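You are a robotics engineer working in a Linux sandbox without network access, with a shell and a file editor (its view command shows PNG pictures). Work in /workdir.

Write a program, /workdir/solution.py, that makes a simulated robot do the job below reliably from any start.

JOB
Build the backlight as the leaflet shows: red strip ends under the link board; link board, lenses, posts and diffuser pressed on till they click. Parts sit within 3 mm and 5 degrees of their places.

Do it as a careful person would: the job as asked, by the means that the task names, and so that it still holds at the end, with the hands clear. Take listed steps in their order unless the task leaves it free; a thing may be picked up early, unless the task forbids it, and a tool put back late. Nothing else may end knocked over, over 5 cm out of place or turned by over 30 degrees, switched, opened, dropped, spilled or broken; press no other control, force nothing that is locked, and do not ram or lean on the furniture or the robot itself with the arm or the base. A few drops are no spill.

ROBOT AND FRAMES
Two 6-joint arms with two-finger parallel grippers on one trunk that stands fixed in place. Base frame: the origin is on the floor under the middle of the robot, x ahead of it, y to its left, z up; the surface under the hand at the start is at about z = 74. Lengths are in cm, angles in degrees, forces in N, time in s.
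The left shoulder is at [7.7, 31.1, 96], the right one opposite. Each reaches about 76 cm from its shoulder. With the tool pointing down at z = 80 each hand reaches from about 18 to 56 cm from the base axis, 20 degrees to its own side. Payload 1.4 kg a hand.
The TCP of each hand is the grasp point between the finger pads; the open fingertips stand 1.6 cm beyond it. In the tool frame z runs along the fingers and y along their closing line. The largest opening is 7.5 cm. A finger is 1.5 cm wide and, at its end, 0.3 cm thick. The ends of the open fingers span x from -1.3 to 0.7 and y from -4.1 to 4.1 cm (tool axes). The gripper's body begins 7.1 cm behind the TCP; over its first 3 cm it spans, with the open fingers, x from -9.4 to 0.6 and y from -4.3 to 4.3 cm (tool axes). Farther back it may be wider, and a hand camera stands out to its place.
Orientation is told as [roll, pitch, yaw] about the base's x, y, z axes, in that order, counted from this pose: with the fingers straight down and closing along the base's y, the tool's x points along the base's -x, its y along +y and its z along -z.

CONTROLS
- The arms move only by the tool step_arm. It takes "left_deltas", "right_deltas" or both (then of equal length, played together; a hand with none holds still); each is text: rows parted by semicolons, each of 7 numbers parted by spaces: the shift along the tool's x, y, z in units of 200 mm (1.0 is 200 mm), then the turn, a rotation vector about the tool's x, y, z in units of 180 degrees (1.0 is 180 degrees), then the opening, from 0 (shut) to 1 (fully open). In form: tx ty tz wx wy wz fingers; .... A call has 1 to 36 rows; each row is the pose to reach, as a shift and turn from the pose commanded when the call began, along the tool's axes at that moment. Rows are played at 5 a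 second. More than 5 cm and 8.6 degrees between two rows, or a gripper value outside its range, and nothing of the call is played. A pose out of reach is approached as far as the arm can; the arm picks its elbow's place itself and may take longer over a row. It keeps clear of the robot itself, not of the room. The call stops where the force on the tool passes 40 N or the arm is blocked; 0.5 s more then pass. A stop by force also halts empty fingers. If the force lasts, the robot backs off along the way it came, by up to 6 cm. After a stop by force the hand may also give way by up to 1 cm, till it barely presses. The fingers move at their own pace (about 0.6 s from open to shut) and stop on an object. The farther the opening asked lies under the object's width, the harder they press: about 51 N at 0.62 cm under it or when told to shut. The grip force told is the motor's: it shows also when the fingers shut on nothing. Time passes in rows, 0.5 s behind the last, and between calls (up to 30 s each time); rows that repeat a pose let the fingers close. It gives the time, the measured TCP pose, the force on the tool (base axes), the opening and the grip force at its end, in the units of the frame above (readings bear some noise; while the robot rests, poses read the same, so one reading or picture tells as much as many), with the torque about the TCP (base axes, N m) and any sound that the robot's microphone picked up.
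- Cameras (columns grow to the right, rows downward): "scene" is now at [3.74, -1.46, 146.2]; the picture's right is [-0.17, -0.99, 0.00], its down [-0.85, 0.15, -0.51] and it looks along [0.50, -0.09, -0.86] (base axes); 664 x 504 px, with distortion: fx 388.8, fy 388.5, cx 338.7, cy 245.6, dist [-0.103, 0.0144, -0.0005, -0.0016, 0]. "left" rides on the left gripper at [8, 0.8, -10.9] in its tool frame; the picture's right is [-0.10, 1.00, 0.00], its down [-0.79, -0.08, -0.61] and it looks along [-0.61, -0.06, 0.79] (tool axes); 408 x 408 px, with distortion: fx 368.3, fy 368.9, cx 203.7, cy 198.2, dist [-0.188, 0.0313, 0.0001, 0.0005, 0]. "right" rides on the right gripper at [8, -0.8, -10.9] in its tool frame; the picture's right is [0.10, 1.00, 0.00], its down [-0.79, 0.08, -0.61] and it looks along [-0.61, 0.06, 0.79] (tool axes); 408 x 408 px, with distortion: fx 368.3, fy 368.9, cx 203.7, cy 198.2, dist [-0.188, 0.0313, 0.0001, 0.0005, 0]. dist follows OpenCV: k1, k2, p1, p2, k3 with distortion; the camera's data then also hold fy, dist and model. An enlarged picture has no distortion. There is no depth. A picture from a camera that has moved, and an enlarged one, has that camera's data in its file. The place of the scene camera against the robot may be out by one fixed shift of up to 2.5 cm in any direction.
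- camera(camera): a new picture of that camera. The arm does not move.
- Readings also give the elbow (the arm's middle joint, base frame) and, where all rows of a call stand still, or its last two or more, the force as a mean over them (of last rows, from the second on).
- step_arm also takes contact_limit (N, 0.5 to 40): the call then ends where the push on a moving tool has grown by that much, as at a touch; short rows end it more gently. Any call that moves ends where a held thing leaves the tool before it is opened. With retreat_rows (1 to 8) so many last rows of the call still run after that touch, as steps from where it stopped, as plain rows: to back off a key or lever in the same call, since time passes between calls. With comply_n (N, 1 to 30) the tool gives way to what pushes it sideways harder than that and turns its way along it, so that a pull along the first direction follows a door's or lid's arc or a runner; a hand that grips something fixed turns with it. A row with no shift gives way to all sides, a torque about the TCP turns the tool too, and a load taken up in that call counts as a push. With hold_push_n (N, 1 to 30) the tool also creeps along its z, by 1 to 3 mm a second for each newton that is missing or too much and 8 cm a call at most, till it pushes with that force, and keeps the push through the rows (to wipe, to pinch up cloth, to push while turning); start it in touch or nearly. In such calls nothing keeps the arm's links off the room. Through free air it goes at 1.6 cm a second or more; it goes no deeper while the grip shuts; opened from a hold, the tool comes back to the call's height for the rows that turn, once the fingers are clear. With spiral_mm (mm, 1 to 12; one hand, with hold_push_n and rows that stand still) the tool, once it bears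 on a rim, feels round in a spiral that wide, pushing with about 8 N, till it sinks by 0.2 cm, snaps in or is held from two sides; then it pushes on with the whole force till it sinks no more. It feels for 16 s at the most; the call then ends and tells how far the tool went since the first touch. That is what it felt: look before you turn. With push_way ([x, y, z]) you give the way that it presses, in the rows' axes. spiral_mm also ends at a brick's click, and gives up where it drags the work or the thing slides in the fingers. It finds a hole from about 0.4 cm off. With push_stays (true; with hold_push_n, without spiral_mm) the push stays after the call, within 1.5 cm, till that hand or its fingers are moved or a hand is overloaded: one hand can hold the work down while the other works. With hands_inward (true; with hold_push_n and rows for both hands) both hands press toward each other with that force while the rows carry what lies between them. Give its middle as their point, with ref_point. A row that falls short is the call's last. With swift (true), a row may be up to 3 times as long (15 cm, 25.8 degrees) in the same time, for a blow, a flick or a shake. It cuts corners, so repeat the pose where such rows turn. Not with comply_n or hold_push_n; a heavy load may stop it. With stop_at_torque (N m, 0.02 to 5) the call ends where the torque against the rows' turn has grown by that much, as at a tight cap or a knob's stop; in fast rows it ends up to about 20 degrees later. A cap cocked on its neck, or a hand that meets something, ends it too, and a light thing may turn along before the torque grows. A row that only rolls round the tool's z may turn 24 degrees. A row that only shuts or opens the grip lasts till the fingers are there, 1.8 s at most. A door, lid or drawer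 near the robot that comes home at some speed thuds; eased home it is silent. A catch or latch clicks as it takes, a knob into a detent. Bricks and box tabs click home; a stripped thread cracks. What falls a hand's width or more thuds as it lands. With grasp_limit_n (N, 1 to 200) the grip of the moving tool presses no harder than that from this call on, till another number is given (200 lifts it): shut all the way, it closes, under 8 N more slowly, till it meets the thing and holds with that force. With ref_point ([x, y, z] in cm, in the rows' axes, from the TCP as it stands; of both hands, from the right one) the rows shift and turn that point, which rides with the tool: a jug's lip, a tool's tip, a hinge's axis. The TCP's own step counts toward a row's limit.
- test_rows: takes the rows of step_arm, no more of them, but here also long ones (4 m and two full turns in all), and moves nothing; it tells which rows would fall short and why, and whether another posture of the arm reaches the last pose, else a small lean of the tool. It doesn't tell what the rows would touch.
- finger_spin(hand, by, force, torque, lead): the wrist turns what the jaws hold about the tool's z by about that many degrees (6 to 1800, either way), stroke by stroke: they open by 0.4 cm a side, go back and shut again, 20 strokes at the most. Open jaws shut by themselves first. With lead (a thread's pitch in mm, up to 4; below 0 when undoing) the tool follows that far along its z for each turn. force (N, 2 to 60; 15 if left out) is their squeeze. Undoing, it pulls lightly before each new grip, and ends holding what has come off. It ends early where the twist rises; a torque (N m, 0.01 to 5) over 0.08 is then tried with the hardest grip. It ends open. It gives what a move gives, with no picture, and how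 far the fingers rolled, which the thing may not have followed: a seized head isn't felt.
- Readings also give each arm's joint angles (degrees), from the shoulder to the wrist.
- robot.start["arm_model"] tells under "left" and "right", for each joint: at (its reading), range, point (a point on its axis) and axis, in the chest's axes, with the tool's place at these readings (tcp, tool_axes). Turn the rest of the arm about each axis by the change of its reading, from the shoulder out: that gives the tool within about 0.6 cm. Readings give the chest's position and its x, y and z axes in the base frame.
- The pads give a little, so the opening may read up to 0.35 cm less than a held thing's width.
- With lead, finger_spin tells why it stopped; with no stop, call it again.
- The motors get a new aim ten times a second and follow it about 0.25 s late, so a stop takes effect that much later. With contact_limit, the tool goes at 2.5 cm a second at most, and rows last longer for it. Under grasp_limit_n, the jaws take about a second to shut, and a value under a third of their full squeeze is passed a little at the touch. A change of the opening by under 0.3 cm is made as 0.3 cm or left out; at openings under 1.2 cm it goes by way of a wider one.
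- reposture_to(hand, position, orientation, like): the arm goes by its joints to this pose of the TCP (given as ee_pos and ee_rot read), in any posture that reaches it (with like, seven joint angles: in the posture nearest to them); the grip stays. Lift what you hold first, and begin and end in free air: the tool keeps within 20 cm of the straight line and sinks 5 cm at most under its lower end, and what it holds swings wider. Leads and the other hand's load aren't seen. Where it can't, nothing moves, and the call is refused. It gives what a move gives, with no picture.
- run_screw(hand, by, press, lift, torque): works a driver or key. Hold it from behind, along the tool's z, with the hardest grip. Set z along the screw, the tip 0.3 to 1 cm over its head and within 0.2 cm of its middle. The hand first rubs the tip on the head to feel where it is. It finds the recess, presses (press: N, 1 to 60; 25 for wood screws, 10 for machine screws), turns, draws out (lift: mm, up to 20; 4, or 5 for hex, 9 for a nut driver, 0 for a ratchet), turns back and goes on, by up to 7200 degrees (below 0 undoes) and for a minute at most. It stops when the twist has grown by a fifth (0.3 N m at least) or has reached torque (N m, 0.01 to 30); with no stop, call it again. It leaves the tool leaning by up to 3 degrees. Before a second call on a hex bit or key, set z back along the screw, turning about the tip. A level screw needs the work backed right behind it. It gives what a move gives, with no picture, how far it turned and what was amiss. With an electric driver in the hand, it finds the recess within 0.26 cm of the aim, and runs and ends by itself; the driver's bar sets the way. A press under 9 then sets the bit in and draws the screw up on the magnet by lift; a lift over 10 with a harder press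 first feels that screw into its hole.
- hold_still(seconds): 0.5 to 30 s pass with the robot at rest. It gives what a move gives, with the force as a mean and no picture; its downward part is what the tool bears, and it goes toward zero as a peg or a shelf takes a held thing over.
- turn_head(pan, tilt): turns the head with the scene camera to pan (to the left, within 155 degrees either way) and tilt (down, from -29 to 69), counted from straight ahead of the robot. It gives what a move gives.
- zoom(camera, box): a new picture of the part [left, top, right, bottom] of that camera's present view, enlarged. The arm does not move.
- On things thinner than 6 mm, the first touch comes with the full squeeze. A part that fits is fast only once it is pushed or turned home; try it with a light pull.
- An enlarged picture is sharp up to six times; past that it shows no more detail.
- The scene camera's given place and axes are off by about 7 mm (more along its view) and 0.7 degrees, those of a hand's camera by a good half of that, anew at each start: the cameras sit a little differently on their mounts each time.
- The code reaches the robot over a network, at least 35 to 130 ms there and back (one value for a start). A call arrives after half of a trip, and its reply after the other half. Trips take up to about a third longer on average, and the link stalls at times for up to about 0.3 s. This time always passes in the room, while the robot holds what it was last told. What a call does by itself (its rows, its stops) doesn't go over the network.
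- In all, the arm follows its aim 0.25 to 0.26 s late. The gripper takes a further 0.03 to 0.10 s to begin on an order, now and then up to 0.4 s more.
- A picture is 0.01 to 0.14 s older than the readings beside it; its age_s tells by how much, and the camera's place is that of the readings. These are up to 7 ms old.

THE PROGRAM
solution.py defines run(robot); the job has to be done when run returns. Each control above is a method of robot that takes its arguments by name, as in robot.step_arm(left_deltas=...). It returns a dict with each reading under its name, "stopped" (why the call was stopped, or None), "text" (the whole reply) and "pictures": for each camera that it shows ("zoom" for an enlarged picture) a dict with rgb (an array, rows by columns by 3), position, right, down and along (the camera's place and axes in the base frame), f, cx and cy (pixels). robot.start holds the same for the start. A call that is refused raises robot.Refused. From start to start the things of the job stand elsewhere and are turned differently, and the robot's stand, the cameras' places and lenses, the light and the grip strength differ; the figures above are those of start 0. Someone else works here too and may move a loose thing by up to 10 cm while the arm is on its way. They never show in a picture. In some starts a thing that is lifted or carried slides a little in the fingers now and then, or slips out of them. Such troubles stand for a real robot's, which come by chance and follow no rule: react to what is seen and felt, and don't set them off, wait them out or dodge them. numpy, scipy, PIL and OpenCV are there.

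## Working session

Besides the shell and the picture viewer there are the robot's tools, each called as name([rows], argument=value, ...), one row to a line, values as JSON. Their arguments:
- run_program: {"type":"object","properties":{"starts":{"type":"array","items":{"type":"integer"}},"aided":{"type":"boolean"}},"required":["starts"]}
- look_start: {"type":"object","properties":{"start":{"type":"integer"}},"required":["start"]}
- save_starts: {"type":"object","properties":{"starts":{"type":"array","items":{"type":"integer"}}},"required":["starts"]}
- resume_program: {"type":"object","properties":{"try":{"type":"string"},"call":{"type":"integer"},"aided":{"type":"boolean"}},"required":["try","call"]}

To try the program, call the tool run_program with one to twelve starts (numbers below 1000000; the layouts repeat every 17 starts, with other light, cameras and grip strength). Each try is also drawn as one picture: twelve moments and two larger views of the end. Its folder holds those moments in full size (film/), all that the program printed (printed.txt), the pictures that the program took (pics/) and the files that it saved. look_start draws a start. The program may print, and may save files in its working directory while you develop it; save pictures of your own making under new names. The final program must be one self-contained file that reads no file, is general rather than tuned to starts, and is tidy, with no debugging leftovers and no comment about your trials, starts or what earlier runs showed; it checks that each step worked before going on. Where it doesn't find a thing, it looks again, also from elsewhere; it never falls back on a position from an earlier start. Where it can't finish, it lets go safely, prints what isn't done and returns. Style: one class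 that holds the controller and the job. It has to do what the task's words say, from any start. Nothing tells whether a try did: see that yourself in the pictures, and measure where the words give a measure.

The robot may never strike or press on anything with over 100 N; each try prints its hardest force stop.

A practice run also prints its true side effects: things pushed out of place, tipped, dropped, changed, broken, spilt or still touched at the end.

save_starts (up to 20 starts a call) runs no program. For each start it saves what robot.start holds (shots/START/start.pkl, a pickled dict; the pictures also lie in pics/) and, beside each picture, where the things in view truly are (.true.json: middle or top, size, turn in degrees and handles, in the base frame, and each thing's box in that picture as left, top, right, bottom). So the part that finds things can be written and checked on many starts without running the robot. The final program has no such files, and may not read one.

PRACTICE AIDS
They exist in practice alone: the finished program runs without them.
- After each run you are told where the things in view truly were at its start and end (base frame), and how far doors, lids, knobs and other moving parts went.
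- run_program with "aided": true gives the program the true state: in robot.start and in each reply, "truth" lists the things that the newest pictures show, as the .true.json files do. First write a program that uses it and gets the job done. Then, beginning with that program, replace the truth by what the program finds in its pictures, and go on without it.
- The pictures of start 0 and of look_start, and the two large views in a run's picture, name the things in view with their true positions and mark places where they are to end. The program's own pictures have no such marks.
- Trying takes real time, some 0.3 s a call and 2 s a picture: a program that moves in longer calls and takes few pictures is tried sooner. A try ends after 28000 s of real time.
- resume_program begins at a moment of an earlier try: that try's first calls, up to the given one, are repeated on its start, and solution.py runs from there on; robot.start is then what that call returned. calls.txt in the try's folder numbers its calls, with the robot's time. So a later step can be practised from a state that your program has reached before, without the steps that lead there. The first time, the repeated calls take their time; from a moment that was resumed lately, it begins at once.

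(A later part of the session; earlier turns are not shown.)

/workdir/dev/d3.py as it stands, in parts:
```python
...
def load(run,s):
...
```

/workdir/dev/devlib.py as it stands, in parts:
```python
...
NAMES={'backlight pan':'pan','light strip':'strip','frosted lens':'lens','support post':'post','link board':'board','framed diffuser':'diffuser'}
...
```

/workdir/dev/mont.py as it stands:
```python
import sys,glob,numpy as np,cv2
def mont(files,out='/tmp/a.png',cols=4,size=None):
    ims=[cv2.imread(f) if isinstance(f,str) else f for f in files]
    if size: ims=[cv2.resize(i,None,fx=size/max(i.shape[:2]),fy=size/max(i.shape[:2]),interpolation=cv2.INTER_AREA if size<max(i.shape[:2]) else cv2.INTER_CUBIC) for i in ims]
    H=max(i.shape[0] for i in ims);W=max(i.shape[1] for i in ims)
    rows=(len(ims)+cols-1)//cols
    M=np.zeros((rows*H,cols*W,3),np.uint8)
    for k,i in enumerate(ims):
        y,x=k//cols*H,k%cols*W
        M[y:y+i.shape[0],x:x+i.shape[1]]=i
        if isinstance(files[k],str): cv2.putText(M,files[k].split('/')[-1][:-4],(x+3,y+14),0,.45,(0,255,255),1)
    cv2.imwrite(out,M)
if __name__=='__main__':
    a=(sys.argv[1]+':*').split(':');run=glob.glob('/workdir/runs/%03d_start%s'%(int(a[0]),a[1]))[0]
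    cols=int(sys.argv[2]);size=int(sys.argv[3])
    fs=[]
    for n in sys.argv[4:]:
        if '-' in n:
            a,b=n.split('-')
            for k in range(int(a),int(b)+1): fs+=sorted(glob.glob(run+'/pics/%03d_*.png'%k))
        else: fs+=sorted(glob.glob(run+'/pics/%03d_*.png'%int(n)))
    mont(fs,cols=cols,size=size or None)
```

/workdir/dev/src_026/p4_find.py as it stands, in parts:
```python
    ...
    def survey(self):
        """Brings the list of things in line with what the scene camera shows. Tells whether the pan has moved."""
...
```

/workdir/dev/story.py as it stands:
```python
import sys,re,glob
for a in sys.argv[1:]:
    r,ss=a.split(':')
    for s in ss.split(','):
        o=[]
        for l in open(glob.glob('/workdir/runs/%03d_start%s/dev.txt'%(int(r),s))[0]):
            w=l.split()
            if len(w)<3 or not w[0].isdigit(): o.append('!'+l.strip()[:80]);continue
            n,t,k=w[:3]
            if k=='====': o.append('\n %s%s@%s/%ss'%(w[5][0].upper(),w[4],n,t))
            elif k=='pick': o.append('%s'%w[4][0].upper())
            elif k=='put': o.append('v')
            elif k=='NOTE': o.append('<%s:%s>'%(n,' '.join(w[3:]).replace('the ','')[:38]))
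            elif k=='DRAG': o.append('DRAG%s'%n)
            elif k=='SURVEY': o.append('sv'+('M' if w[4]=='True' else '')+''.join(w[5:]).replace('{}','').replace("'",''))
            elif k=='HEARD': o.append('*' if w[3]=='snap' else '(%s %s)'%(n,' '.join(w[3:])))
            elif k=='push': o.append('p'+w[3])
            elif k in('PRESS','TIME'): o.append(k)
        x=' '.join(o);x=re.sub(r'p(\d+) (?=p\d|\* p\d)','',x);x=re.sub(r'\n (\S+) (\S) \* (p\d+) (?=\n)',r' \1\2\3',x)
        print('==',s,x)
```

```bash
cd /workdir; cat src/p6_handle.py src/p7_job.py
```

```text
    # ------------------------------------------------------------ handling

    def lift(self, arm, height=APPROACH):
        self.glide(arm, shifted(self.where(arm), height * Z))

    def come_over(self, arm, thing, hold):
        """Travels to a point over a loose part and makes sure that the part still lies there."""
        before = self.where(thing)
        self.go(arm, shifted(before @ hold, APPROACH * Z))
        picture, seen = self.look_at(arm, thing)
        if seen or self.observe(picture, thing, ASTRAY, least=max(0.75 - 0.07 * self.mishaps, 0.5)) is not False:
            return
        self.forget(thing)
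        self.rummage(arm, picture, before[:3, 3])
        self.up_to_date &= self.missing(thing.kind) <= 0
        raise RuntimeError(f"the {thing.kind} does not lie as it did")

    def pick(self, grasp):
        arm, thing = grasp.arm, grasp.thing

        def goal(height=0.0):
            return shifted(self.where(thing) @ grasp.hold, height * Z)

        arm.opening = grasp.opening
        self.setbacks.append(goal())
        self.come_over(arm, thing, grasp.hold)
        if (clearance(self.heights(thing), goal(), hand_points(grasp.opening, grasp.width)) < -0.3
                or joint_margin(self.true_joints(arm, goal())) < 0.3):
            raise RuntimeError(f"the {thing.kind} needs another grasp")
        for height in (1.5, 0.6):
            self.glide(arm, goal(height))
            self.look_at(arm, thing, goal()[:3, 3])
        for _ in range(4):
            miss = twist_to(goal(), self.where(arm))
            if miss[2] < -0.1:
                self.glide(arm, goal(), 0.5, free=False)
            elif norm(miss[:2]) > 0.2 and not grasp.thin:
                self.trim(arm, goal()[:3, 3], miss * (1, 1, 0, 0, 0, 0))
        self.log("at grasp", twist_to(goal(), self.where(arm)))
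        if twist_to(goal(), self.where(arm))[2] < -0.6:
            raise RuntimeError(f"something keeps the fingers from the {thing.kind}")
        if grasp.thin:
            self.push(arm, 3)
        if thing.kind in ROUND:    # its size in a close view tells how far off it is
            self.look_at(arm, thing, carry(self.where(thing), SHAPES[thing.kind].middle), 55)
        offset = twist_to(inverse(self.where(arm)) @ goal(), np.eye(4))
        self.up_to_date, was_up_to_date = False, self.up_to_date
        width = self.grip(arm, 0)
        self.log("width", width, offset)
        if not -0.36 < width - grasp.width < 0.15:
            raise RuntimeError(f"the fingers missed the {thing.kind}")
        # The pads centre the part and turn it square; in their own plane it stays as it lay.
        held = nudged(np.eye(4), offset * (1, 0, 1, 0, 1, 0)) @ inverse(grasp.hold)
        self.reattach(thing, arm, self.where(arm) @ held, [0.1, 0.05, 0.1, 1.5, 1.5, 1])
        arm.grasp, self.up_to_date = grasp, was_up_to_date
        self.lift(arm)
        self.check_hold(arm, self.snap(arm, None if SHAPES[thing.kind].radius > 6 else self.where(arm)[:3, 3]))
        self.setbacks.pop()

    def check_hold(self, arm, picture):
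        """Sees how the held part sits in the fingers, for it may have slid."""
        grasp = arm.grasp
        if self.reply[arm.hand + "_width"] < grasp.width - 0.5:
            raise RuntimeError(f"the {grasp.thing.kind} has left the fingers")
        fits = [self.compare(picture, grasp.thing, doubt) for doubt in (CREPT, SLID)]
        fits = [fit for fit in fits if fit and fit.count >= 24 and fit.share > 0.5]
        if fits:
            self.absorb(max(fits, key=lambda fit: fit.share - 0.06 * (fit is not fits[0])))
        self.log("hold", [(round(fit.share, 2), fit.count, round(fit.surprise)) for fit in fits],
                 twist_to(grasp.thing.local @ grasp.hold, np.eye(4)))
        grasp.hold = inverse(grasp.thing.local)
        return bool(fits)

    def let_go(self, arm, gap):
        self.grip(arm, self.reply[arm.hand + "_width"] + gap)
        arm.grasp = None

    def put_down(self, arm, plan):
        """Sets the held part down on the way to its seat."""
        thing, carried = arm.grasp.thing, plan.tool @ arm.grasp.thing.local

        def goal(height):
            return shifted(carried @ inverse(thing.local), height * Z)

        self.detour += DETOUR
        self.go(arm, goal(APPROACH))
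        picture = self.snap(arm)
        self.check_hold(arm, picture)
        self.take_in(picture, thing)
        if angle(goal(0)[:3, 2], plan.tool[:3, 2]) > 5:
            raise RuntimeError(f"the {thing.kind} has turned in the fingers")
        self.glide(arm, goal(0.6))
        self.glide(arm, goal(0), 0.5, free=False)
        self.push(arm, 2.5, rows=2)
        self.push(arm, 0, rows=1)
        miss = twist_to(self.where(thing), carried)
        self.log("put", miss)
        self.let_go(arm, 0.9)
        self.reattach(thing, None, nudged(plan.rest, miss * (1, 1, 0, 0, 0, 1)), [0.2, 0.2, 0.03, 0.7, 0.7, 4])
        self.tie(thing, arm)
        self.lift(arm)
        self.come_over(arm, thing, inverse(self.where(thing)) @ shifted(self.where(arm), -APPROACH * Z))

    def drag(self, plan):
        """Slides a part with the closed fingertips, resting lightly on it or just behind it."""
        arm, thing = plan.arm, plan.thing
        arm.opening = 0.0
        self.come_over(arm, thing, plan.hold)
        self.glide(arm, shifted(self.where(thing) @ plan.hold, Z))
        self.look_at(arm, thing, self.where(thing)[:3, 3])
        start = self.where(thing) @ plan.hold
        self.setbacks.append(start)
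        self.forget(thing)
        self.up_to_date = False
        self.glide(arm, start, 0.5, free=False)
        self.push(arm, 2)
        load = self.loaded(arm, 2)
        path = [self.motor_joints(arm, shifted(start, length * plan.way)) + load for length in np.linspace(1, DRAG + 1, 6)]
        self.play(arm, self.rows_along(arm, path, 0.15))
        self.lift(arm)

    def press(self, arm, hardest):
        """Presses down, harder and harder, till something clicks. Tells whether it did."""
        before, force = self.clicks, 8.0
        while True:
            pushed = self.attempt(self.push, arm, force)
            felt = norm(self.reply[arm.hand + "_ft_force"])
            self.log("push", force, self.reply[arm.hand + "_ft_force"], self.clicks - before)
            harder = min(force + 6, hardest, force * 38 / max(felt, 1))
            if self.clicks > before or harder < force + 1 or not pushed:
                break
            force = harder
        self.attempt(self.push, arm, 0.5, 2)
        return self.clicks > before

    def look_at_seat(self, arm, near):
        """Sees the held part and the pan in one picture, and makes sure that the pan has not been moved."""
        thing = arm.grasp.thing
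        point = carry(self.where(arm), 1.5 * Z) if near and SHAPES[thing.kind].radius < 6 else None
        picture = self.snap(arm, point, 110)
        self.check_hold(arm, picture)
        fits = [self.compare(picture, node) for node in self.things() if self.pan in (node, node.parent)]
        fits = [fit for fit in fits if fit and fit.count >= 24]
        self.log("seat", [(fit.node.kind, round(fit.share, 2), fit.count, round(fit.surprise)) for fit in fits])
        if not near and fits and sum(fit.share * fit.count for fit in fits) < 0.5 * sum(fit.count for fit in fits):
            self.up_to_date = False
            raise RuntimeError("the pan is not where it was")
        for fit in fits:
            self.observe(picture, fit.node, least=0.52)
        if thing.kind == "diffuser":
            self.observe(self.view_of_pan(), thing, least=0.55)

    def view_of_pan(self):
        """An enlarged picture of the pan from the scene camera."""
        lens = prepare(self.robot.start["pictures"]["scene"])
        pixel = project(lens, carry(inverse(self.where(self.head)), self.where(self.pan)[:3, 3] + 3 * Z))
        box_ = [*(pixel - (125, 95)).astype(int).tolist(), *(pixel + (125, 95)).astype(int).tolist()]
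        picture = prepare(self.call("zoom", camera="scene", box=box_)["pictures"]["zoom"])
        picture.camera, picture.turned = self.head, np.eye(4)
        return picture

    def miss(self, thing, goal, where):
        """The twist that takes a part from a pose to its goal, and how far that moves the part's holes sideways."""
        twist = twist_to(goal, where) * (1, 1, 1, 1, 1, thing.kind not in ROUND)
        return twist, norm(twist[:2]) + np.radians(abs(twist[5])) * 0.6 * SHAPES[thing.kind].radius

    def line_up(self, arm, entry):
        """Brings the held part, by looking and trimming, to where the shoulder will lower it into its place."""
        thing = arm.grasp.thing
        for attempt in range(8):
            self.look_at_seat(arm, near=True)
            where = self.where(thing)
            height = where[2, 3] - entry()[2, 3]
            miss, aside = self.miss(thing, entry(), self.lowered(arm, where, height))
            self.log("miss", height, miss)
            slant = norm(miss[3:5]) / (1 + 0.15 * attempt)
            if not 0.15 < height < 0.9 or norm(miss[:2]) > 0.5 or slant > (1.1 if SHAPES[thing.kind].radius > 6 else 3):
                if height < 0.9:
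                    self.lift(arm, 1.2)
                self.glide(arm, self.lowered(arm, entry(), -HOVER) @ inverse(thing.local))
            elif aside > 0.07 + 0.03 * attempt:
                self.trim(arm, where[:3, 3], miss)
            else:
                return
        raise RuntimeError(f"the {thing.kind} can't be lined up")

    def ease_in(self, arm, place):
        """Lowers the held part by the shoulder alone; if it lands on top of its pins, slides it till it drops over them."""
        thing, clicks = arm.grasp.thing, self.clicks
        slide, drop = np.zeros(6), twist_to(self.where(thing), place())[2]
        for attempt in range(9):
            self.trim(arm, self.where(thing)[:3, 3], slide, drop + 0.27)
            self.log("down", twist_to(self.where(thing), place(0)))
            self.look_at_seat(arm, near=True)
            miss, aside = self.miss(thing, place(UNPRESSED[thing.kind]), self.where(thing))
            self.log("seen down", twist_to(self.where(thing), place(0)))
            if self.clicks > clicks or np.hypot(aside, min(miss[2], 0)) < (0.5 if thing.kind == "diffuser" else 0.22):
                return
            if aside > 0.8 or miss[2] < -0.8:    # something may lie in the way
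                self.up_to_date = False
                break
            slide, drop = miss * (1 + 0.15 * (attempt + 1) / max(aside, 0.25)), 0
            if attempt > 3 or (attempt > 0 and aside < 0.12):    # the view does not tell the way: feel round
                slide = miss + np.r_[0.33 * spin(135 * attempt * Z) @ X, 0, 0, 0]
        raise RuntimeError(f"the {thing.kind} came down beside its place")

    def install(self, arm, seat, turn):
        """Takes the held part to its seat, presses it home and lets go."""
        thing = arm.grasp.thing

        def place(height=ENTRY[seat.kind]):
            return shifted(self.where(self.pan) @ seat.local @ turn, height * Z)

        self.setbacks.append(place(0) @ inverse(thing.local))
        self.go(arm, place(APPROACH) @ inverse(thing.local))
        self.look_at_seat(arm, near=False)
        tool = place(0) @ inverse(thing.local)
        if (clearance(self.heights(), tool, hand_points(arm.grasp.width)) < -0.3
                or joint_margin(self.true_joints(arm, tool)) < 0.3):
            raise RuntimeError(f"the {thing.kind} has turned in the fingers")
        self.glide(arm, shifted(self.lowered(arm, place(), -HOVER), 0.9 * Z) @ inverse(thing.local))
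        self.look_at_seat(arm, near=True)
        self.glide(arm, self.lowered(arm, place(), -HOVER) @ inverse(thing.local))
        self.line_up(arm, place)
        before = self.clicks
        self.ease_in(arm, place)
        if seat.kind in ("strip", "diffuser"):
            self.push(arm, PUSH[seat.kind])
            self.log("pushed", twist_to(self.where(thing), place(0)))
            if twist_to(self.where(thing), place(0))[2] > 0.28 + 0.3 * (seat.kind == "diffuser"):
                raise RuntimeError(f"the {thing.kind} does not go down")
            self.push(arm, 0.5, rows=2)
        elif self.clicks == before and not self.press(arm, min(PUSH[seat.kind] + 2 * len(self.setbacks), 38)):
            arm.grasp.failed = True
            raise RuntimeError(f"the {thing.kind} did not click")
        self.let_go(arm, 0.6)
        self.reattach(thing, self.pan, place(0), 0.02)
        self.loosen(self.pan, (0.03, 0.03, 0, 0, 0, 0.1))
        seat.thing = thing
        self.setbacks.pop()
        self.lift(arm)
        if seat.kind == "strip":
            self.check_seat(seat, self.snap(arm))

    def check_seat(self, seat, picture):
        """Measures how a part that does not click lies; one that is not down on its place counts as loose again."""
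        thing = seat.thing
        home = thing.local
        self.take_in(picture, thing)
        seen = self.observe(picture, thing, (0.2, 0.2, 0.2, 2, 1, 1), least=0.55)
        ends = SHAPES[thing.kind].corners
        apart = norm(carry(thing.local, ends) - carry(home, ends)).max()
        self.log("check", seen, apart, twist_to(thing.local, home))
        if seen is False or apart > (0.36 if seat.kind == "strip" else 0.6):
            seat.thing, self.up_to_date = None, bool(seen) and self.up_to_date
            self.reattach(thing, None, self.where(thing), [0.1, 0.1, 0.1, 1, 1, 1])
            raise RuntimeError(f"the {thing.kind} is not down on its place")
        self.reattach(thing, self.pan, self.where(self.pan) @ home, [0.04, 0.04, 0.03, 0.3, 0.1, 0.2])

    def press_on(self, spot):
        """Presses with closed fingertips on a spot, given in the pan's frame. Tells whether something clicked."""
        point, options = carry(self.where(self.pan), spot), []
        for arm, lean, roll in itertools.product(self.arms.values(), range(-10, 31, 5), range(-90, 91, 30)):
            axes = spin(heading(point - shoulder(arm.hand)) * Z) @ spin(-lean * Y) @ spin(roll * Z) @ DOWN
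            tool = pose(point - FINGER_TIP * axes[:, 2], axes)
            cost = self.visit_costs(arm, tool[None])[0] + abs(lean) / 10 + cramp(arm.hand, tool, 34)
            options.append(Record(cost=cost, arm=arm, tool=tool))
        best = min(options, key=lambda option: option.cost)
        if not np.isfinite(best.cost):
            return False
        best.arm.opening = 0.0
        self.go(best.arm, shifted(best.tool, 2 * Z))
        self.grip(best.arm, 0, rows=2)
        self.glide(best.arm, best.tool, 0.4, free=False)
        clicked = self.press(best.arm, 38)
        self.lift(best.arm, 3)
        return clicked

    # ------------------------------------------------------------ the job

    def get_bearings(self):
        """Finds the things, and learns how arms and cameras truly stand."""
        self.call("turn_head", pan=0, tilt=58)
        self.survey()
        for _ in range(3):
            seen = [self.calibrate(arm) for arm in self.arms.values()]
            if not self.survey() and all(seen):
                break
            for arm in self.arms.values():
                self.loosen(arm, JOINT_ERROR_SPREAD.ravel())
                self.loosen(arm.parent, BASE_SPREAD)
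        self.oriented = True

    def recover(self):
        """After a mishap: frees the hands from the work, and notes a part that has been lost."""
        for arm in self.arms.values():
            width = self.reply[arm.hand + "_width"]
            if arm.grasp and width < arm.grasp.width - 0.5:
                self.forget(arm.grasp.thing)
                arm.grasp, self.up_to_date = None, False
            if not arm.grasp and arm.opening < width + 0.3:
                self.grip(arm, width + 0.8)
            low = carry(self.where(arm), self.bulk(arm))[:, 2].min()
            if low < TABLE + 4.2:
                self.lift(arm, TABLE + 4.8 - low)

    def advance(self, seat):
        """Does the next thing that brings a part nearer to a seat."""
        if not self.up_to_date:
            self.survey()
        arm = self.holder()
        if arm:
            grasp = arm.grasp
            grasp.heights = self.heights()
            cost, turn = self.seat_plan(grasp, seat)
            cost += 100 * grasp.failed
            plan = self.best_rest(grasp, seat) if cost > self.detour else None
            self.log("holding", cost, plan and (plan.cost, plan.total, plan.flips, plan.rest[:3, 3]))
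            if plan and plan.total + self.detour - DETOUR / 2 < cost:
                return self.put_down(arm, plan)
            return self.install(arm, seat, turn) if np.isfinite(cost) else self.unload()
        if not self.loose(seat.kind):
            self.survey()
            self.search(seat.kind)
        grasp = self.best_grasp(self.candidates(seat.kind), seat)
        if grasp:
            self.log("pick", seat.kind, grasp.arm.hand, self.where(grasp.thing)[:3, 3], grasp.effort, grasp.total, grasp.width,
                     grasp.hold[:3, 3], angle((self.where(grasp.thing) @ grasp.hold)[:3, 2], -Z), grasp.thin)
            return self.pick(grasp)
        plans = [plan for thing in self.loose(seat.kind) for plan in self.drag_plans(thing)]
        if plans:
            return self.drag(min(plans, key=lambda plan: plan.cost))
        for thing in self.loose(seat.kind)[:1]:
            self.peer(self.where(thing)[:3, 3], next(self.rolls), thing)
        raise RuntimeError(f"no {seat.kind} can be reached")

    def persist(self, what, done, step, *arguments):
        """Repeats a step, through some mishaps, till something is done."""
        self.setbacks, self.mishaps, self.detour = [], 0, DETOUR
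        for _ in range(30):
            if not self.attempt(step, *arguments):
                self.mishaps += 1
                self.attempt(self.recover)
            if done():
                return
            if self.mishaps > 9:
                break
        raise RuntimeError(f"gave up on {what}")

    def fill(self, seat):
        self.persist(f"a {seat.kind}", lambda: seat.thing, self.advance, seat)

    def inspect(self):
        """Makes sure that the parts put in so far are on their places, before the next one covers them."""
        self.survey()
        picture = self.view_of_pan()
        self.observe(picture, self.pan)
        self.log("inspect", [(seat.kind[0], *(lambda f: (round(f.share, 2), f.count, round(f.surprise)) if f else ())(self.compare(picture, seat.thing))) for seat in self.seats if seat.thing])
        for seat in self.seats:
            if seat.thing and self.observe(picture, seat.thing, least=0.7 if seat.kind == "strip" else 0.4) is False:
                self.note(f"a {seat.kind} has left its place")
                self.forget(seat.thing)
                seat.thing, self.up_to_date = None, False

    def close_cover(self):
        """Presses the diffuser home: in its middle, else along its frame."""
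        self.park_both()
        self.check_seat(self.seats[-1], self.view_of_pan())
        self.closed = any(self.press_on(spot) for spot in COVER_SPOTS)
        if not self.closed:
            raise RuntimeError("the diffuser did not click")

    def next_seat(self):
        return next((seat for seat in self.seats if not seat.thing), None)

    def assemble(self):
        self.persist("finding the things", lambda: self.oriented, self.get_bearings)
        for _ in range(len(self.seats) + 8):
            if self.next_seat() and self.next_seat().kind in ("board", "diffuser"):
                self.attempt(self.inspect)
            if self.next_seat():
                self.fill(self.next_seat())
            elif not self.attempt(self.close_cover):
                self.recover()
            if self.closed:
                return

    def unload(self):
        """Lays a part that is still in a hand on a free place, as it hangs in the fingers."""
        arm = self.holder()
        if arm:
            thing, heights = arm.grasp.thing, self.heights()
            places = self.free_places(next(seat for seat in self.seats if seat.kind == thing.kind), heights)
            tools = self.where(arm)[None]
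            if len(places.poses):
                tools = places.poses @ pose(axes=self.where(thing)[:3, :3]) @ inverse(thing.local)
            tools[:, 2, 3] -= clearance(heights, tools, self.bulk(arm))
            tool = tools[self.visit_costs(arm, tools).argmin()]
            self.go(arm, shifted(tool, APPROACH * Z))
            self.glide(arm, tool, free=False)
            self.let_go(arm, 1.2)
            self.forget(thing)
            self.up_to_date = False
            self.lift(arm)

    def build(self):
        self.attempt(self.assemble)
        for step in (self.recover, self.unload, self.recover, self.park_both):
            self.attempt(step)
        undone = [seat.kind for seat in self.seats if not seat.thing] + ["the diffuser's click"] * (not self.closed)
        self.note("not done: " + ", ".join(undone) if undone else "the backlight is built")


def run(robot):
    Backlight(robot).build()
```

```bash
cd /workdir/dev; export PYTHONPATH=$PYTHONPATH:.; ls; cat d3.py; cat rp.py | head -80; cat lg.sh; ls ../runs | tail -30
```

```text
a1.py
a2.py
a3.py
a4.py
a5.py
a6.py
a7.py
a8.py
a9.py
b1.py
b2.py
b3.py
c1.py
c2.py
c3.py
cond.sh
d1.py
d2.py
d3.py
d4.py
d5.py
d6.py
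d7.py
d8.py
d9.py
devhead.py
devlib.py
devlib_old.py
e1.py
e2.py
e3.py
e4.py
e5.py
e6.py
e7.py
e8.py
ed.py
fitpar.py
h1.py
h2.py
h3.py
h4.py
j1.py
j2.py
j3.py
k0.py
kin0.py
land.py
lg.sh
lib0.py
lib1.py
m1.py
m2.py
m3.py
m4.py
mk.sh
mock.py
mockall.sh
models.py
mont.py
off.py
par.json
pl1.py
pl2.py
pl3.py
pl4.py
pv.py
q1.py
q10.py
q2.py
q3.py
q4.py
q5.py
q6.py
q7.py
q8.py
q9.py
r1.py
r2.py
rp.py
sh1.py
sh2.py
sh3.py
sl1.py
src_018
src_026
story.py
t1.py
t2.py
t3.py
t4.py
t5.py
t6.py
top.py
u1.py
u2.py
u3.py
u4.py
u5.py
u6.py
u7.py
u8.py
u9.py
v0.py
w1.py
w2.py
w3.py
w4.py
w5.py
w6.py
x1.py
xplate.py
xpre.py
xprobe.py
from off import *
class Replay:
    """feeds stored tiles to survey()"""
    Refused=KeyError
    def __init__(s,start,tiles): s.start=start;s.tiles=list(tiles);s.k=0
    def zoom(s,**k): s.k+=1;return {'pictures':{'zoom':s.tiles[(s.k-1)%len(s.tiles)]}}
def load(run,s):
    if run==8:
        L=pickle.load(open(rundir(8,s)+'/log.pkl','rb'));L=[('start',{},L[0])]+L[1];i=[k for k,e in enumerate(L) if e[0]=='camera'][0];Z_=L[i+1:i+6]
    else:
        L=readlog(run,s);i=[k for k,e in enumerate(L) if e[0]=='zoom' and e[1].get('camera')=='scene'][0]-1;Z_=L[i+1:i+7]
    T={}
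    for e in L[i:i+7]:
        for t in truth(e[2]): T[(t['name'],tuple(t['centre']))]=t
    last=[e[2] for e in L[:i+1] if 'left_ee_pos' in e[2]][-1]
    st=L[0][2] if L[0][0]=='start' else pickle.load(open('/workdir/shots/%d/start.pkl'%(s%17),'rb'))
    d=Backlight(Replay(st,[e[2]['pictures']['zoom'] for e in Z_]));d.reply=last;d.park=lambda a:None
    for h,a in d.arms.items(): a.joints=solve_joints(h,d.read_tool(h))
    return d,list(T.values())
def check(d,T):
    T=[t for t in T if t['name'] in NAMES];pan=[t for t in T if 'pan' in t['name']][0]
    M=true_pose(pan)@inverse(d.where(d.pan));used=set();o=[]
    for n in d.things(*NAMES.values()):
        W=M@d.where(n);c=SHAPES[n.kind].corners;mid=carry(W,(c.min(0)+c.max(0))/2)
        k=int(np.argmin([norm(mid-t['centre'])+9*(NAMES[t['name']]!=n.kind) for t in T]));t=T[k];e=mid-t['centre'];tilt=angle(W[:3,2],Z);used.add(k)
        ax=angle(W[:3,2],true_pose(t)[:3,2]) if t['tilt'] in(0,90) and n.kind!='board' else abs(tilt-t['tilt'])
        if n.kind=='pan': continue
        if norm(e)>.6 or ax>5 or abs(e[2])>.15: o.append('%s %s err %s tilt %.0f/%d ax %.0f'%(n.kind,t['centre'],e,tilt,t['tilt'],ax))
    o+=['MISSING %s %s'%(t['name'],t['centre']) for k,t in enumerate(T) if k not in used]
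    print('   ',{k:d.missing(k) for k in COUNT if d.missing(k)},'\n     '.join(o))
if __name__=='__main__':
  for a in sys.argv[2:]:
    run_,ss=a.split(':')
    for s in map(int,ss.split(',')):
        d,T=load(int(run_),s)
        if sys.argv[1]=='v': d.log=lambda *a:print('     ',*map(fmt,a))
        t0=time.time();d.survey();print(s,'%.1fs'%(time.time()-t0));check(d,T)
"""replay of a recorded run with the code it was run with (or with the present src: cur=True)"""
import os,sys,glob,pickle
os.environ['OFFLINE']='1';os.environ['OPENBLAS_NUM_THREADS']='1'
import numpy as np,cv2
from mont import mont
class End(Exception): pass
class Player:
    Refused=KeyError
    def __init__(s,path,upto=10**9): import io;s.f=io.BytesIO(b''.join(open(p,'rb').read() for p in sorted(glob.glob(path+'/log.pk*'))));s.n=0;s.truth=[];s.upto=upto;s.start=s.next()[2];s.off=0
    def next(s):
        try: name,k,r=pickle.load(s.f)
        except EOFError: raise End()
        for p in r['pictures'].values(): p['rgb']=cv2.imdecode(p['rgb'],1)
        return name,k,r
    def __getattr__(s,name):
        def call(**k):
            if s.n>=s.upto: raise End()
            n,kk,r=s.next();s.n+=1
            if n!=name: print('DIVERGED at',s.n,n,name);raise End()
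            if r.get('pictures'):
                T=r.get('truth',[]);s.truth=T['things'] if isinstance(T,dict) else T
            return r
        return call
def module(run,s,cur=False):
    path=glob.glob('/workdir/runs/%03d_start%s'%(run,s))[0]
    src='import os\n'+''.join(open(f).read() for f in sorted(glob.glob('/workdir/src/p[0-9]*.py'))+['/workdir/dev/devlib.py']) if cur else open(path+'/solution.py').read()
    import types;M=types.ModuleType('M');f='/tmp/rp_%d.py'%os.getpid();open(f,'w').write(src);exec(compile(src,f,'exec'),M.__dict__);M.path=path;M.say=lambda *a:None
    return M
def play(M,cls,upto=10**9):
    d=cls(Player(M.path,upto))
    try: d.build()
    except (End,M.TimeUp): pass
    except ValueError as e: print('ValueError',e)
    return d
#!/bin/bash
# lg.sh run start from to [exclude regex]
awk -v a=$3 -v b=$4 '$1>=a && $1<=b' /workdir/runs/$(printf %03d $1)_start$2/dev.txt | grep -v -E "${5:-zzzz}" | sed -E 's/ +/ /g; s/([^0-9])0\.([0-9])/\1.\2/g' | cut -c1-${6:-150}
020_start29
021_start29
022_start29
023_start29
024_start29
025_start19
026_start35
026_start36
026_start38
026_start39
026_start40
026_start41
026_start42
026_start43
026_start44
026_start45
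026_start46
026_start47
027_start48
027_start49
027_start51
027_start52
027_start53
027_start54
027_start55
027_start59
027_start61
027_start62
027_start63
027_start67
```

```bash
cd /workdir/dev; export PYTHONPATH=$PYTHONPATH:.; python story.py 27:67,53,51,54 2>&1 | cut -c1-220 | head -120
```

```text
== 67 svM{diffuser:1,rack:1,strip:1} sv{diffuser:1,strip:1} 
 S0@29/56s R sv{strip:2,lens:-1,post:-1} sv{strip:2,lens:-1,post:-1} R <112:strip came down beside its place> <150:strip came down beside its place> v R <169:fingers missed strip> sv{strip:2,lens:-2} sv{strip:2,lens:-2} 
== 53 svM{strip:1,lens:-1} sv{strip:1,lens:-1,post:-1} 
 S0@28/58s R 
 S1@52/102s sv{strip:1,lens:-2} L <84:strip does not lie as it did> L <125:strip can't be lined up> v R <178:strip can't be lined up> v R svM DRAG213 <218:a pose is out of right arm's reach> sv DRAG229 sv R sv 
 B2@284/468s DRAG284 sv L <301:board does not lie as it did> sv L v R p8.00 p14.00 * p20.00 
 L3@354/586s R * p8.00 
 L4@381/619s R * p8.00 
 L5@407/650s R * p8.00 
 L6@434/682s R * p8.00 
 L7@463/716s L * p8.00 
 L8@493/753s L * p8.00 
 L9@516/782s L * p8.00 
 L10@543/819s L v R p8.00 * p14.00 
 P11@590/886s L v R p8.00 * p14.00 
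 P12@641/964s L v R p8.00 * p14.00 
 P13@689/1038s L v R p8.00 p14.00 * p20.00 sv 
 D14@748/1116s R PRESS p8.00 p14.00 p20.00 * p26.00 <804:backlight is built>
== 51 svM sv 
 S0@29/52s L 
 S1@52/84s R v R <102:strip is not down on its place> R sv 
 B2@137/190s DRAG137 sv L <154:board does not lie as it did> sv L <165:board does not lie as it did> sv L <176:board does not lie as it did> sv L v sv R p8.00 p14.00 p20.00 * p26.00 
 L3@236/357s R * p8.00 
 L4@259/383s R p8.00 * p14.00 
 L5@293/425s R * p8.00 
 L6@316/454s L v R * p8.00 
 L7@374/559s L * p8.00 
 L8@400/595s L v R p8.00 * p14.00 
 L9@446/680s L v R p8.00 * p14.00 
 L10@495/760s L <498:lens needs another grasp> <502:no lens can be reached> sv L <513:lens does not lie as it did> sv R v R * p8.00 
 P11@567/862s L <583:left arm stopped: stopped in row 5 (le> sv L v R p8.00 * p14.00 
 P12@646/974s R v R p8.00 p14.00 * p20.00 
 P13@695/1045s L v R p8.00 p14.00 p20.00 * p26.00 sv 
 D14@759/1132s R PRESS p8.00 p14.00 p20.00 * p26.00 <812:backlight is built>
== 54 svM sv 
 S0@29/53s R 
 S1@56/88s R sv 
 B2@94/132s R p8.00 p14.00 p20.00 p26.00 <119:right arm stopped: stopped in row 5 (r> p32.00 <120:board did not click> v R p8.00 p14.00 * p20.00 
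 L3@162/228s R <202:lens came down beside its place> p8.00 p14.00 p20.00 p22 <221:lens did not click> v R p8.00 * p14.00 
 L4@264/348s R <302:lens came down beside its place> <330:lens came down beside its place> * p8.00 
 L5@348/440s L v R * p8.00 
 L6@394/534s L v R p8.00 p14.00 p20.00 <443:lens did not click> v R p8.00 p14.00 p20.00 p22 <478:lens did not click> <482:lens has turned in fingers> v R * p8.00 
 L7@517/732s L p8.00 * p14.00 
 L8@543/770s L * p8.00 
 L9@571/807s L * p8.00 
 L10@598/842s L * p8.00 
 P11@625/876s L v R p8.00 p14.00 * p20.00 
 P12@673/948s L v R v R p8.00 * p14.00 
 P13@743/1061s L v R <778:post has turned in fingers> <793:post came down beside its place> sv <814:post came down beside its place> sv v R p8.00 * p14.00 sv 
 D14@868/1234s R PRESS p8.00 p14.00 p20.00 * p26.00 <918:backlight is built>
```

```bash
cd /workdir/dev; export PYTHONPATH=$PYTHONPATH:.; python d3.py v 27:67 2>&1 | cut -c1-170 | head -70; ls ../runs/027_start67 ../runs/027_start67/pics | head -30
```

```text
      peak pan 0.80
      guess pan [29.04 -19.59 74.00] 0.00 0.97
      guess pan [29.04 -19.59 74.00] 0.00 0.57
      peak mat 0.96
      guess mat [36.78 16.65 74.00] 0.00 0.97
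      peak rack 0.60
      guess rack [74.53 29.52 74.00] 0.00 0.16
      peak rack 0.50
      guess rack [74.20 36.67 74.00] 0.00 0.16
      peak rack 0.48
      guess rack [73.91 33.09 74.00] 0.00 0.14
      peak rack 0.44
      guess rack [79.38 37.31 74.00] 0.00 0.45
      peak rack 0.44
      guess rack [80.32 30.46 74.00] 0.00 0.51
      peak rack 0.36
      guess rack [69.97 28.59 74.00] 0.00 0.31
      peak diffuser 0.74
      guess diffuser [33.41 -53.72 74.00] 0.00 0.57
      peak diffuser 0.61
      guess diffuser [31.44 -58.01 74.00] 0.00 0.24
      peak diffuser 0.57
      guess diffuser [61.22 -12.60 74.00] 0.00 0.36
      peak diffuser 0.53
      guess diffuser [36.18 -49.82 74.00] 0.00 0.42
      peak diffuser 0.50
      guess diffuser [61.23 -18.13 74.00] 0.00 0.24
      peak diffuser 0.46
      guess diffuser [37.77 -55.75 74.00] 0.00 0.06
      peak strip 0.88
      guess strip [23.15 17.22 74.00] 0.00 0.78
      peak strip 0.36
      guess strip [65.75 -46.28 74.00] 0.00 0.30
      peak strip 0.33
      guess strip [75.01 -51.26 74.00] 0.00 0.09
      peak strip 0.33
      guess strip [69.76 -48.15 74.00] 0.00 0.30
      peak strip 0.32
      guess strip [62.07 -44.42 74.00] 0.00 0.25
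      peak strip 0.32
      guess strip [55.54 -11.83 74.00] 0.00 0.29
      peak strip 0.32
      guess strip [38.06 -59.72 74.00] 0.00 0.24
      peak board 0.92
      guess board [28.17 10.85 74.00] 0.00 0.97
      blot 0.85 2.98
      guess lens [39.47 21.90 74.59] 0.04 1.00
      blot 0.83 2.82
      guess lens [54.19 34.43 74.00] 0.00 0.94
      blot 0.82 2.73
      guess lens [60.12 18.52 74.00] 0.00 0.90
      guess lens [60.17 18.54 75.05] 180.00 0.52
      guess lens [59.62 18.93 74.90] 90.00 0.48
      guess lens [60.08 17.93 74.90] 90.00 0.55
      guess post [61.04 18.95 74.66] 90.00 0.41
      guess post [59.04 18.04 74.65] 90.00 0.55
      guess post [59.69 18.38 74.00] 0.00 0.52
      blot 0.82 2.71
      guess lens [49.42 18.98 74.00] 0.00 0.88
      guess lens [49.45 18.99 75.05] 180.00 0.54
      guess lens [48.85 19.32 74.90] 90.00 0.49
      guess lens [49.54 18.46 74.90] 90.00 0.49
      guess post [50.21 19.64 74.66] 90.00 0.51
      guess post [48.50 18.26 74.65] 90.00 0.46
      guess post [49.07 18.83 74.00] 0.00 0.38
      blot 0.82 3.40
      guess post [46.90 34.63 74.66] 90.00 0.98
      blot 0.82 2.68
      guess lens [46.79 -0.64 74.00] 0.00 0.90
      guess lens [46.83 -0.64 75.05] 180.00 0.54
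../runs/027_start67:
calls.txt
dev.txt
film
film.png
log.pk
log.pk1
pics
printed.txt
solution.py

../runs/027_start67/pics:
000_left.json
000_left.png
000_right.json
000_right.png
000_scene.json
000_scene.png
005_zoom.json
005_zoom.png
006_zoom.json
006_zoom.png
007_zoom.json
007_zoom.png
008_zoom.json
008_zoom.png
009_zoom.json
009_zoom.png
010_zoom.json
010_zoom.png
```

```bash
cd /workdir/dev; export PYTHONPATH=$PYTHONPATH:.; cat > z1.py <<'EOF'
from d3 import *
run_,s=map(int,sys.argv[1].split(':'))
d,T=load(run_,s)
plans=[]
o=d.overview
def ov():
    p=o();plans.append(p);return p
d.overview=ov
d.survey()
p=plans[0]
im=np.clip(p.rgb,0,255).astype(np.uint8).copy()
im[~p.seen]//=2
im=np.rot90(im)
cv2.imwrite('/tmp/a.png',im[...,::-1])
for t in T: print(t['name'],t['centre'],t.get('turn'),t.get('tilt'))
print(im.shape)
EOF
python z1.py 27:67
```

```text
backlight pan [30.7, -21.2, 75.6] None 0
light strip [23.0, 15.8, 75.6] None 0
link board [28.3, 10.3, 74.5] None 0
frosted lens [54.2, 33.8, 74.5] None 0
frosted lens [54.7, 18.4, 74.5] None 0
frosted lens [49.3, 18.4, 74.5] None 0
frosted lens [39.5, 21.4, 75.1] None 0
frosted lens [46.6, -1.2, 74.5] None 0
frosted lens [26.0, 38.3, 74.5] None 0
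frosted lens [60.0, 17.9, 74.5] None 0
frosted lens [23.9, 1.7, 74.5] None 0
support post [34.7, 4.9, 75.2] None 90
support post [54.3, 5.3, 74.6] None 90
support post [46.4, 32.6, 74.6] None 90
framed diffuser [31.0, -57.1, 75.0] None 0
strip rest [20.3, 15.8, 74.6] None 0
light strip [17.6, 15.8, 75.6] None 0
(700, 1440, 3)
```

View /tmp/a.png

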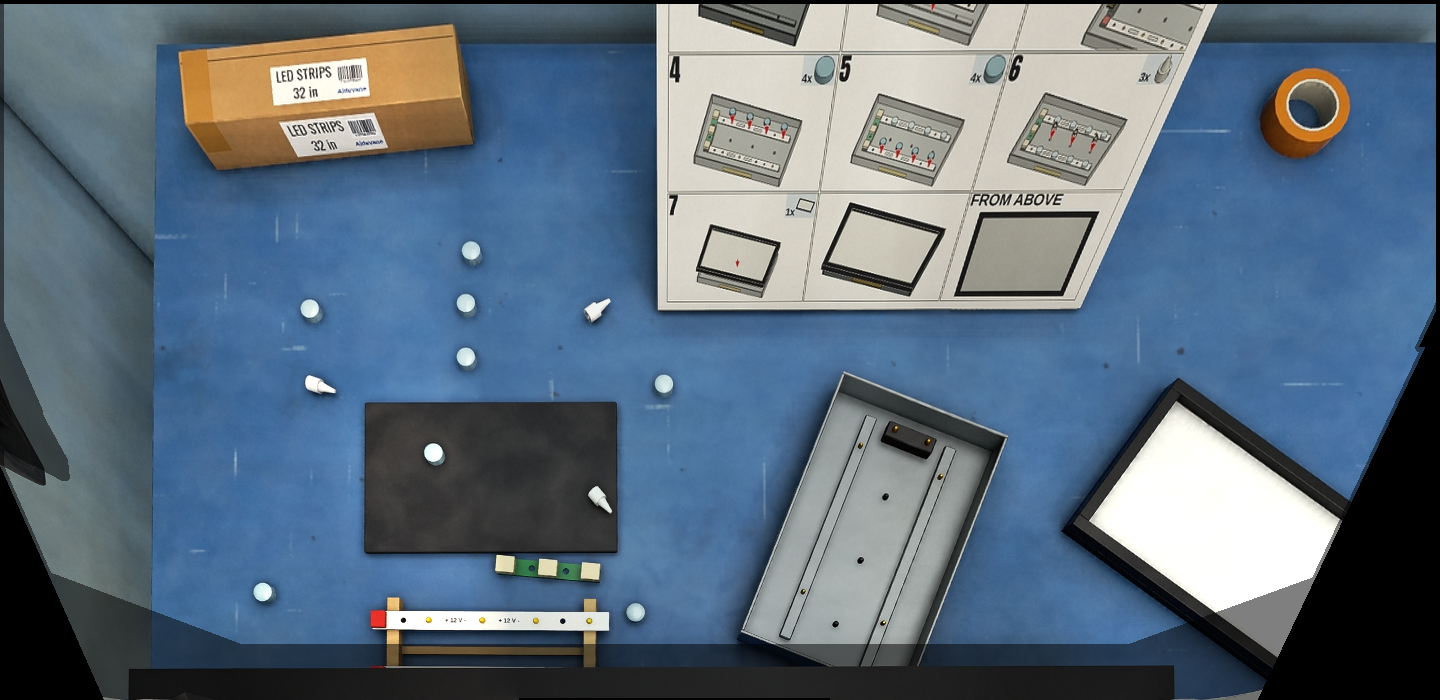

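```bash
cd /workdir/dev; export PYTHONPATH=$PYTHONPATH:.; bash lg.sh 27 67 28 400 'guess|peak|blot|seat |miss|hold \[' 170 | head -70
```

```text
29 56 SURVEY moved False {'diffuser': 1, 'strip': 1}
29 56 ==== SEAT 0 strip
29 56 pick strip right [23.09 16.03 74.02] 5.05 5.88 1.80 [.06 -.00 1.66] 6.05 True
31 70 obs False strip 25 [23.10 16.12 74.02] .00 142 s0
31 70 obs True strip 25 [22.77 15.85 75.18] .99 170 s22
36 74 at grasp [-.16 .02 -.01 -.09 -.09 .02]
37 76 target err [.08 -.03 .06] tilt 1/0
38 78 width 1.70 [-.50 .05 -.98 .39 -.61 -.08]
40 80 hold ((.99 112 1) (.99 113 0)) [-.58 .02 -1.01 .61 -.68 -.16]
40 80 true err [.11 .09 .17] tilt 1/0
40 80 holding inf None
51 93 obs False lens 95 [23.69 1.70 74.00] .77 44 s0
51 93 SURVEY moved False {'strip': 2, 'lens': -1, 'post': -1}
57 93 obs False diffuser 154 [32.10 -55.29 73.99] .62 167 s0
57 93 obs False post 180 [43.97 -24.90 74.64] .68 46 s0
57 93 obs False lens 290 [27.35 -24.01 74.88] .63 43 s0
57 93 SURVEY moved False {'strip': 2, 'lens': -1, 'post': -1}
59 120 obs False lens 478 [26.70 -23.67 75.85] .38 43 s8
59 120 obs False lens 478 [26.70 -23.67 75.85] .55 44 s2
61 135 pick strip right [32.98 -23.86 75.99] 1.00 1.65 1.80 [-.11 .00 1.27] 6.42 False
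63 156 obs False lens 683 [30.47 -26.18 75.87] .45 30 s17
63 156 obs False lens 851 [29.13 -25.73 75.79] .52 50 s4
68 161 at grasp [.03 .01 .02 -.04 -.37 .19]
68 161 target err [-5.16 -.06 -.68] tilt 8/8
69 162 width 1.71 [-.03 .01 -.02 .03 -.37 -.20]
71 164 hold ((.97 90 1) (.98 90 0)) [-.00 .02 -.12 .70 .08 -.02]
71 164 true err [-5.15 -.01 -.50] tilt 7/8
71 164 holding .66 None
73 166 hold ((.96 92 0) (.94 92 0)) [.00 .00 -.00 .20 .02 .03]
73 166 true err [-4.88 1.78 .06] tilt 1/3
75 168 hold ((.98 92 0) (.98 92 0)) [-.00 .00 .00 .19 -.04 .04]
75 168 true err [-4.84 1.89 -.11] tilt 1/2
77 170 hold ((1.00 82 9) (1.00 82 0)) [.04 .00 -.01 .11 -1.81 -.02]
77 170 true err [-4.78 1.86 -.36] tilt 4/4
80 173 hold ((1.00 80 7) (1.00 80 0)) [.04 -.00 -.01 .10 -1.65 .02]
80 173 true err [-4.81 1.91 -.22] tilt 3/4
82 174 hold ((1.00 79 1) (1.00 79 0)) [.01 -.00 -.00 .07 -.67 -.00]
82 174 true err [-4.83 1.85 -.32] tilt 4/5
85 178 hold ((.99 78 8) (.99 78 0)) [.04 -.00 -.01 -.01 -1.76 -.04]
85 178 true err [-4.84 1.91 -.31] tilt 4/5
88 181 hold ((.97 77 7) (1.00 75 0)) [.03 -.00 .01 .03 -1.72 .00]
88 181 true err [-4.83 1.96 -.36] tilt 4/5
91 184 hold ((.96 77 9) (1.00 76 0)) [.03 .00 -.00 .11 -1.86 -.01]
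91 184 true err [-4.86 1.90 -.35] tilt 4/5
94 187 hold ((.97 74 9) (1.00 71 0)) [.03 .00 .01 -.04 -1.97 -.01]
94 187 true err [-4.80 1.88 -.32] tilt 4/5
95 189 down [.73 .01 .75 -.63 -2.77 -.13]
96 189 hold ((.99 70 9) (1.00 71 0)) [.03 -.00 .01 -.08 -2.08 -.02]
96 189 true err [-4.74 1.91 -.55] tilt 5/7
96 189 seen down [.74 -.00 .78 -1.32 -4.72 -.21]
97 191 down [.17 -.00 .83 -1.08 -3.15 .09]
98 191 hold ((1.00 65 3) (1.00 65 0)) [.02 -.00 .01 -.07 -1.21 -.01]
98 191 true err [-4.80 1.90 -.47] tilt 5/7
98 191 seen down [.17 -.04 .81 -1.51 -4.32 .09]
99 192 down [.16 -.01 .78 -1.48 -4.23 -.08]
100 192 hold ((1.00 65 1) (1.00 65 0)) [.01 -.00 .02 -.06 -.62 .01]
100 192 true err [-4.82 1.90 -.52] tilt 5/7
100 192 seen down [.16 -.01 .77 -1.66 -4.83 -.12]
101 194 down [.15 -.02 .77 -1.66 -4.83 -.05]
102 194 hold ((1.00 65 0) (1.00 65 0)) [-.00 .00 .00 -.02 -.05 -.04]
102 194 true err [-4.82 1.88 -.52] tilt 5/7
102 194 seen down [.16 -.02 .77 -1.64 -4.90 -.04]
103 195 down [.12 -.04 .79 -1.28 -4.79 .14]
104 195 hold ((1.00 65 1) (1.00 65 0)) [.01 -.00 .02 -.09 -.58 .05]
104 195 true err [-4.76 1.86 -.52] tilt 6/6
104 195 seen down [.12 -.04 .77 -1.42 -5.36 .04]
105 196 down [.10 -.03 .76 -1.40 -5.26 -.05]
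106 196 hold ((1.00 65 0) (1.00 65 0)) [-.00 .00 .01 .07 -.06 .00]
106 196 true err [-4.77 1.87 -.54] tilt 6/6
106 196 seen down [.10 -.03 .75 -1.48 -5.30 -.01]
```

```bash
cd /workdir/dev; export PYTHONPATH=$PYTHONPATH:.; cat > z2.py <<'EOF'
from off import *
import glob,json
for s in range(17):
    st=pickle.load(open('/workdir/shots/%d/start.pkl'%s,'rb'))
    f=glob.glob('/workdir/shots/%d/**/*scene*.true.json'%s,recursive=True)[0]
    T=json.load(open(f));T=T['things'] if isinstance(T,dict) else T
    o=[]
    for t in T:
        if t['name'] in ('framed diffuser','backlight pan','strip rest'): o.append('%s %s'%(t['name'][:6],np.round(t['centre'][:2])))
    c=np.array([t['centre'] for t in T if t['name'] in NAMES])
    print(s,st['head pan, tilt'] if 'head pan, tilt' in st else [k for k in st if 'head' in k],np.round(st['pictures']['scene']['f']),o,c[:,1].max())
EOF
python z2.py
```

```text
0 [-9.9, 59.2] 389.0 ['backli [ 43. -18.]', 'framed [ 43. -50.]'] 31.3
1 [0.4, 62.5] 348.0 ['backli [45. -4.]', 'framed [ 50. -43.]'] 45.3
2 [-0.4, 60.3] 390.0 ['backli [ 43. -14.]', 'framed [ 46. -53.]'] 40.9
3 [-10.2, 63.8] 369.0 ['backli [ 42. -16.]', 'framed [ 40. -54.]'] 33.8
4 [-1.5, 60.3] 375.0 ['backli [ 41. -10.]', 'framed [ 51. -38.]', 'strip  [34. 27.]'] 45.3
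5 [-10.1, 66.3] 338.0 ['backli [38. -8.]', 'framed [ 38. -41.]', 'strip  [22. 19.]'] 39.3
6 [-2.8, 63.6] 341.0 ['backli [ 30. -12.]', 'framed [ 49. -47.]', 'strip  [25. 18.]'] 40.9
7 [3.6, 62.6] 328.0 ['backli [ 47. -11.]', 'framed [ 47. -45.]'] 44.2
8 [-6.2, 56.2] 394.0 ['backli [ 46. -20.]', 'framed [ 53. -54.]'] 34.5
9 [-8.9, 54.5] 393.0 ['backli [ 45. -24.]', 'framed [ 53. -54.]'] 29.8
10 [-5.9, 61.1] 336.0 ['backli [ 41. -19.]', 'framed [ 50. -53.]'] 39.8
11 [-1.8, 68.8] 340.0 ['backli [ 40. -14.]', 'framed [ 44. -45.]'] 41.1
12 [-2.3, 53.6] 342.0 ['backli [45. -1.]', 'framed [ 46. -38.]', 'strip  [34. 31.]'] 53.6
13 [-6.0, 61.8] 357.0 ['backli [ 45. -22.]', 'framed [ 49. -57.]'] 23.5
14 [-4.5, 57.5] 355.0 ['backli [ 42. -15.]', 'framed [ 47. -45.]'] 47.7
15 [-10.2, 55.0] 355.0 ['backli [ 42. -26.]', 'framed [ 65. -58.]'] 30.0
16 [-13.2, 68.8] 331.0 ['backli [ 31. -21.]', 'framed [ 31. -57.]', 'strip  [20. 16.]'] 38.3
```

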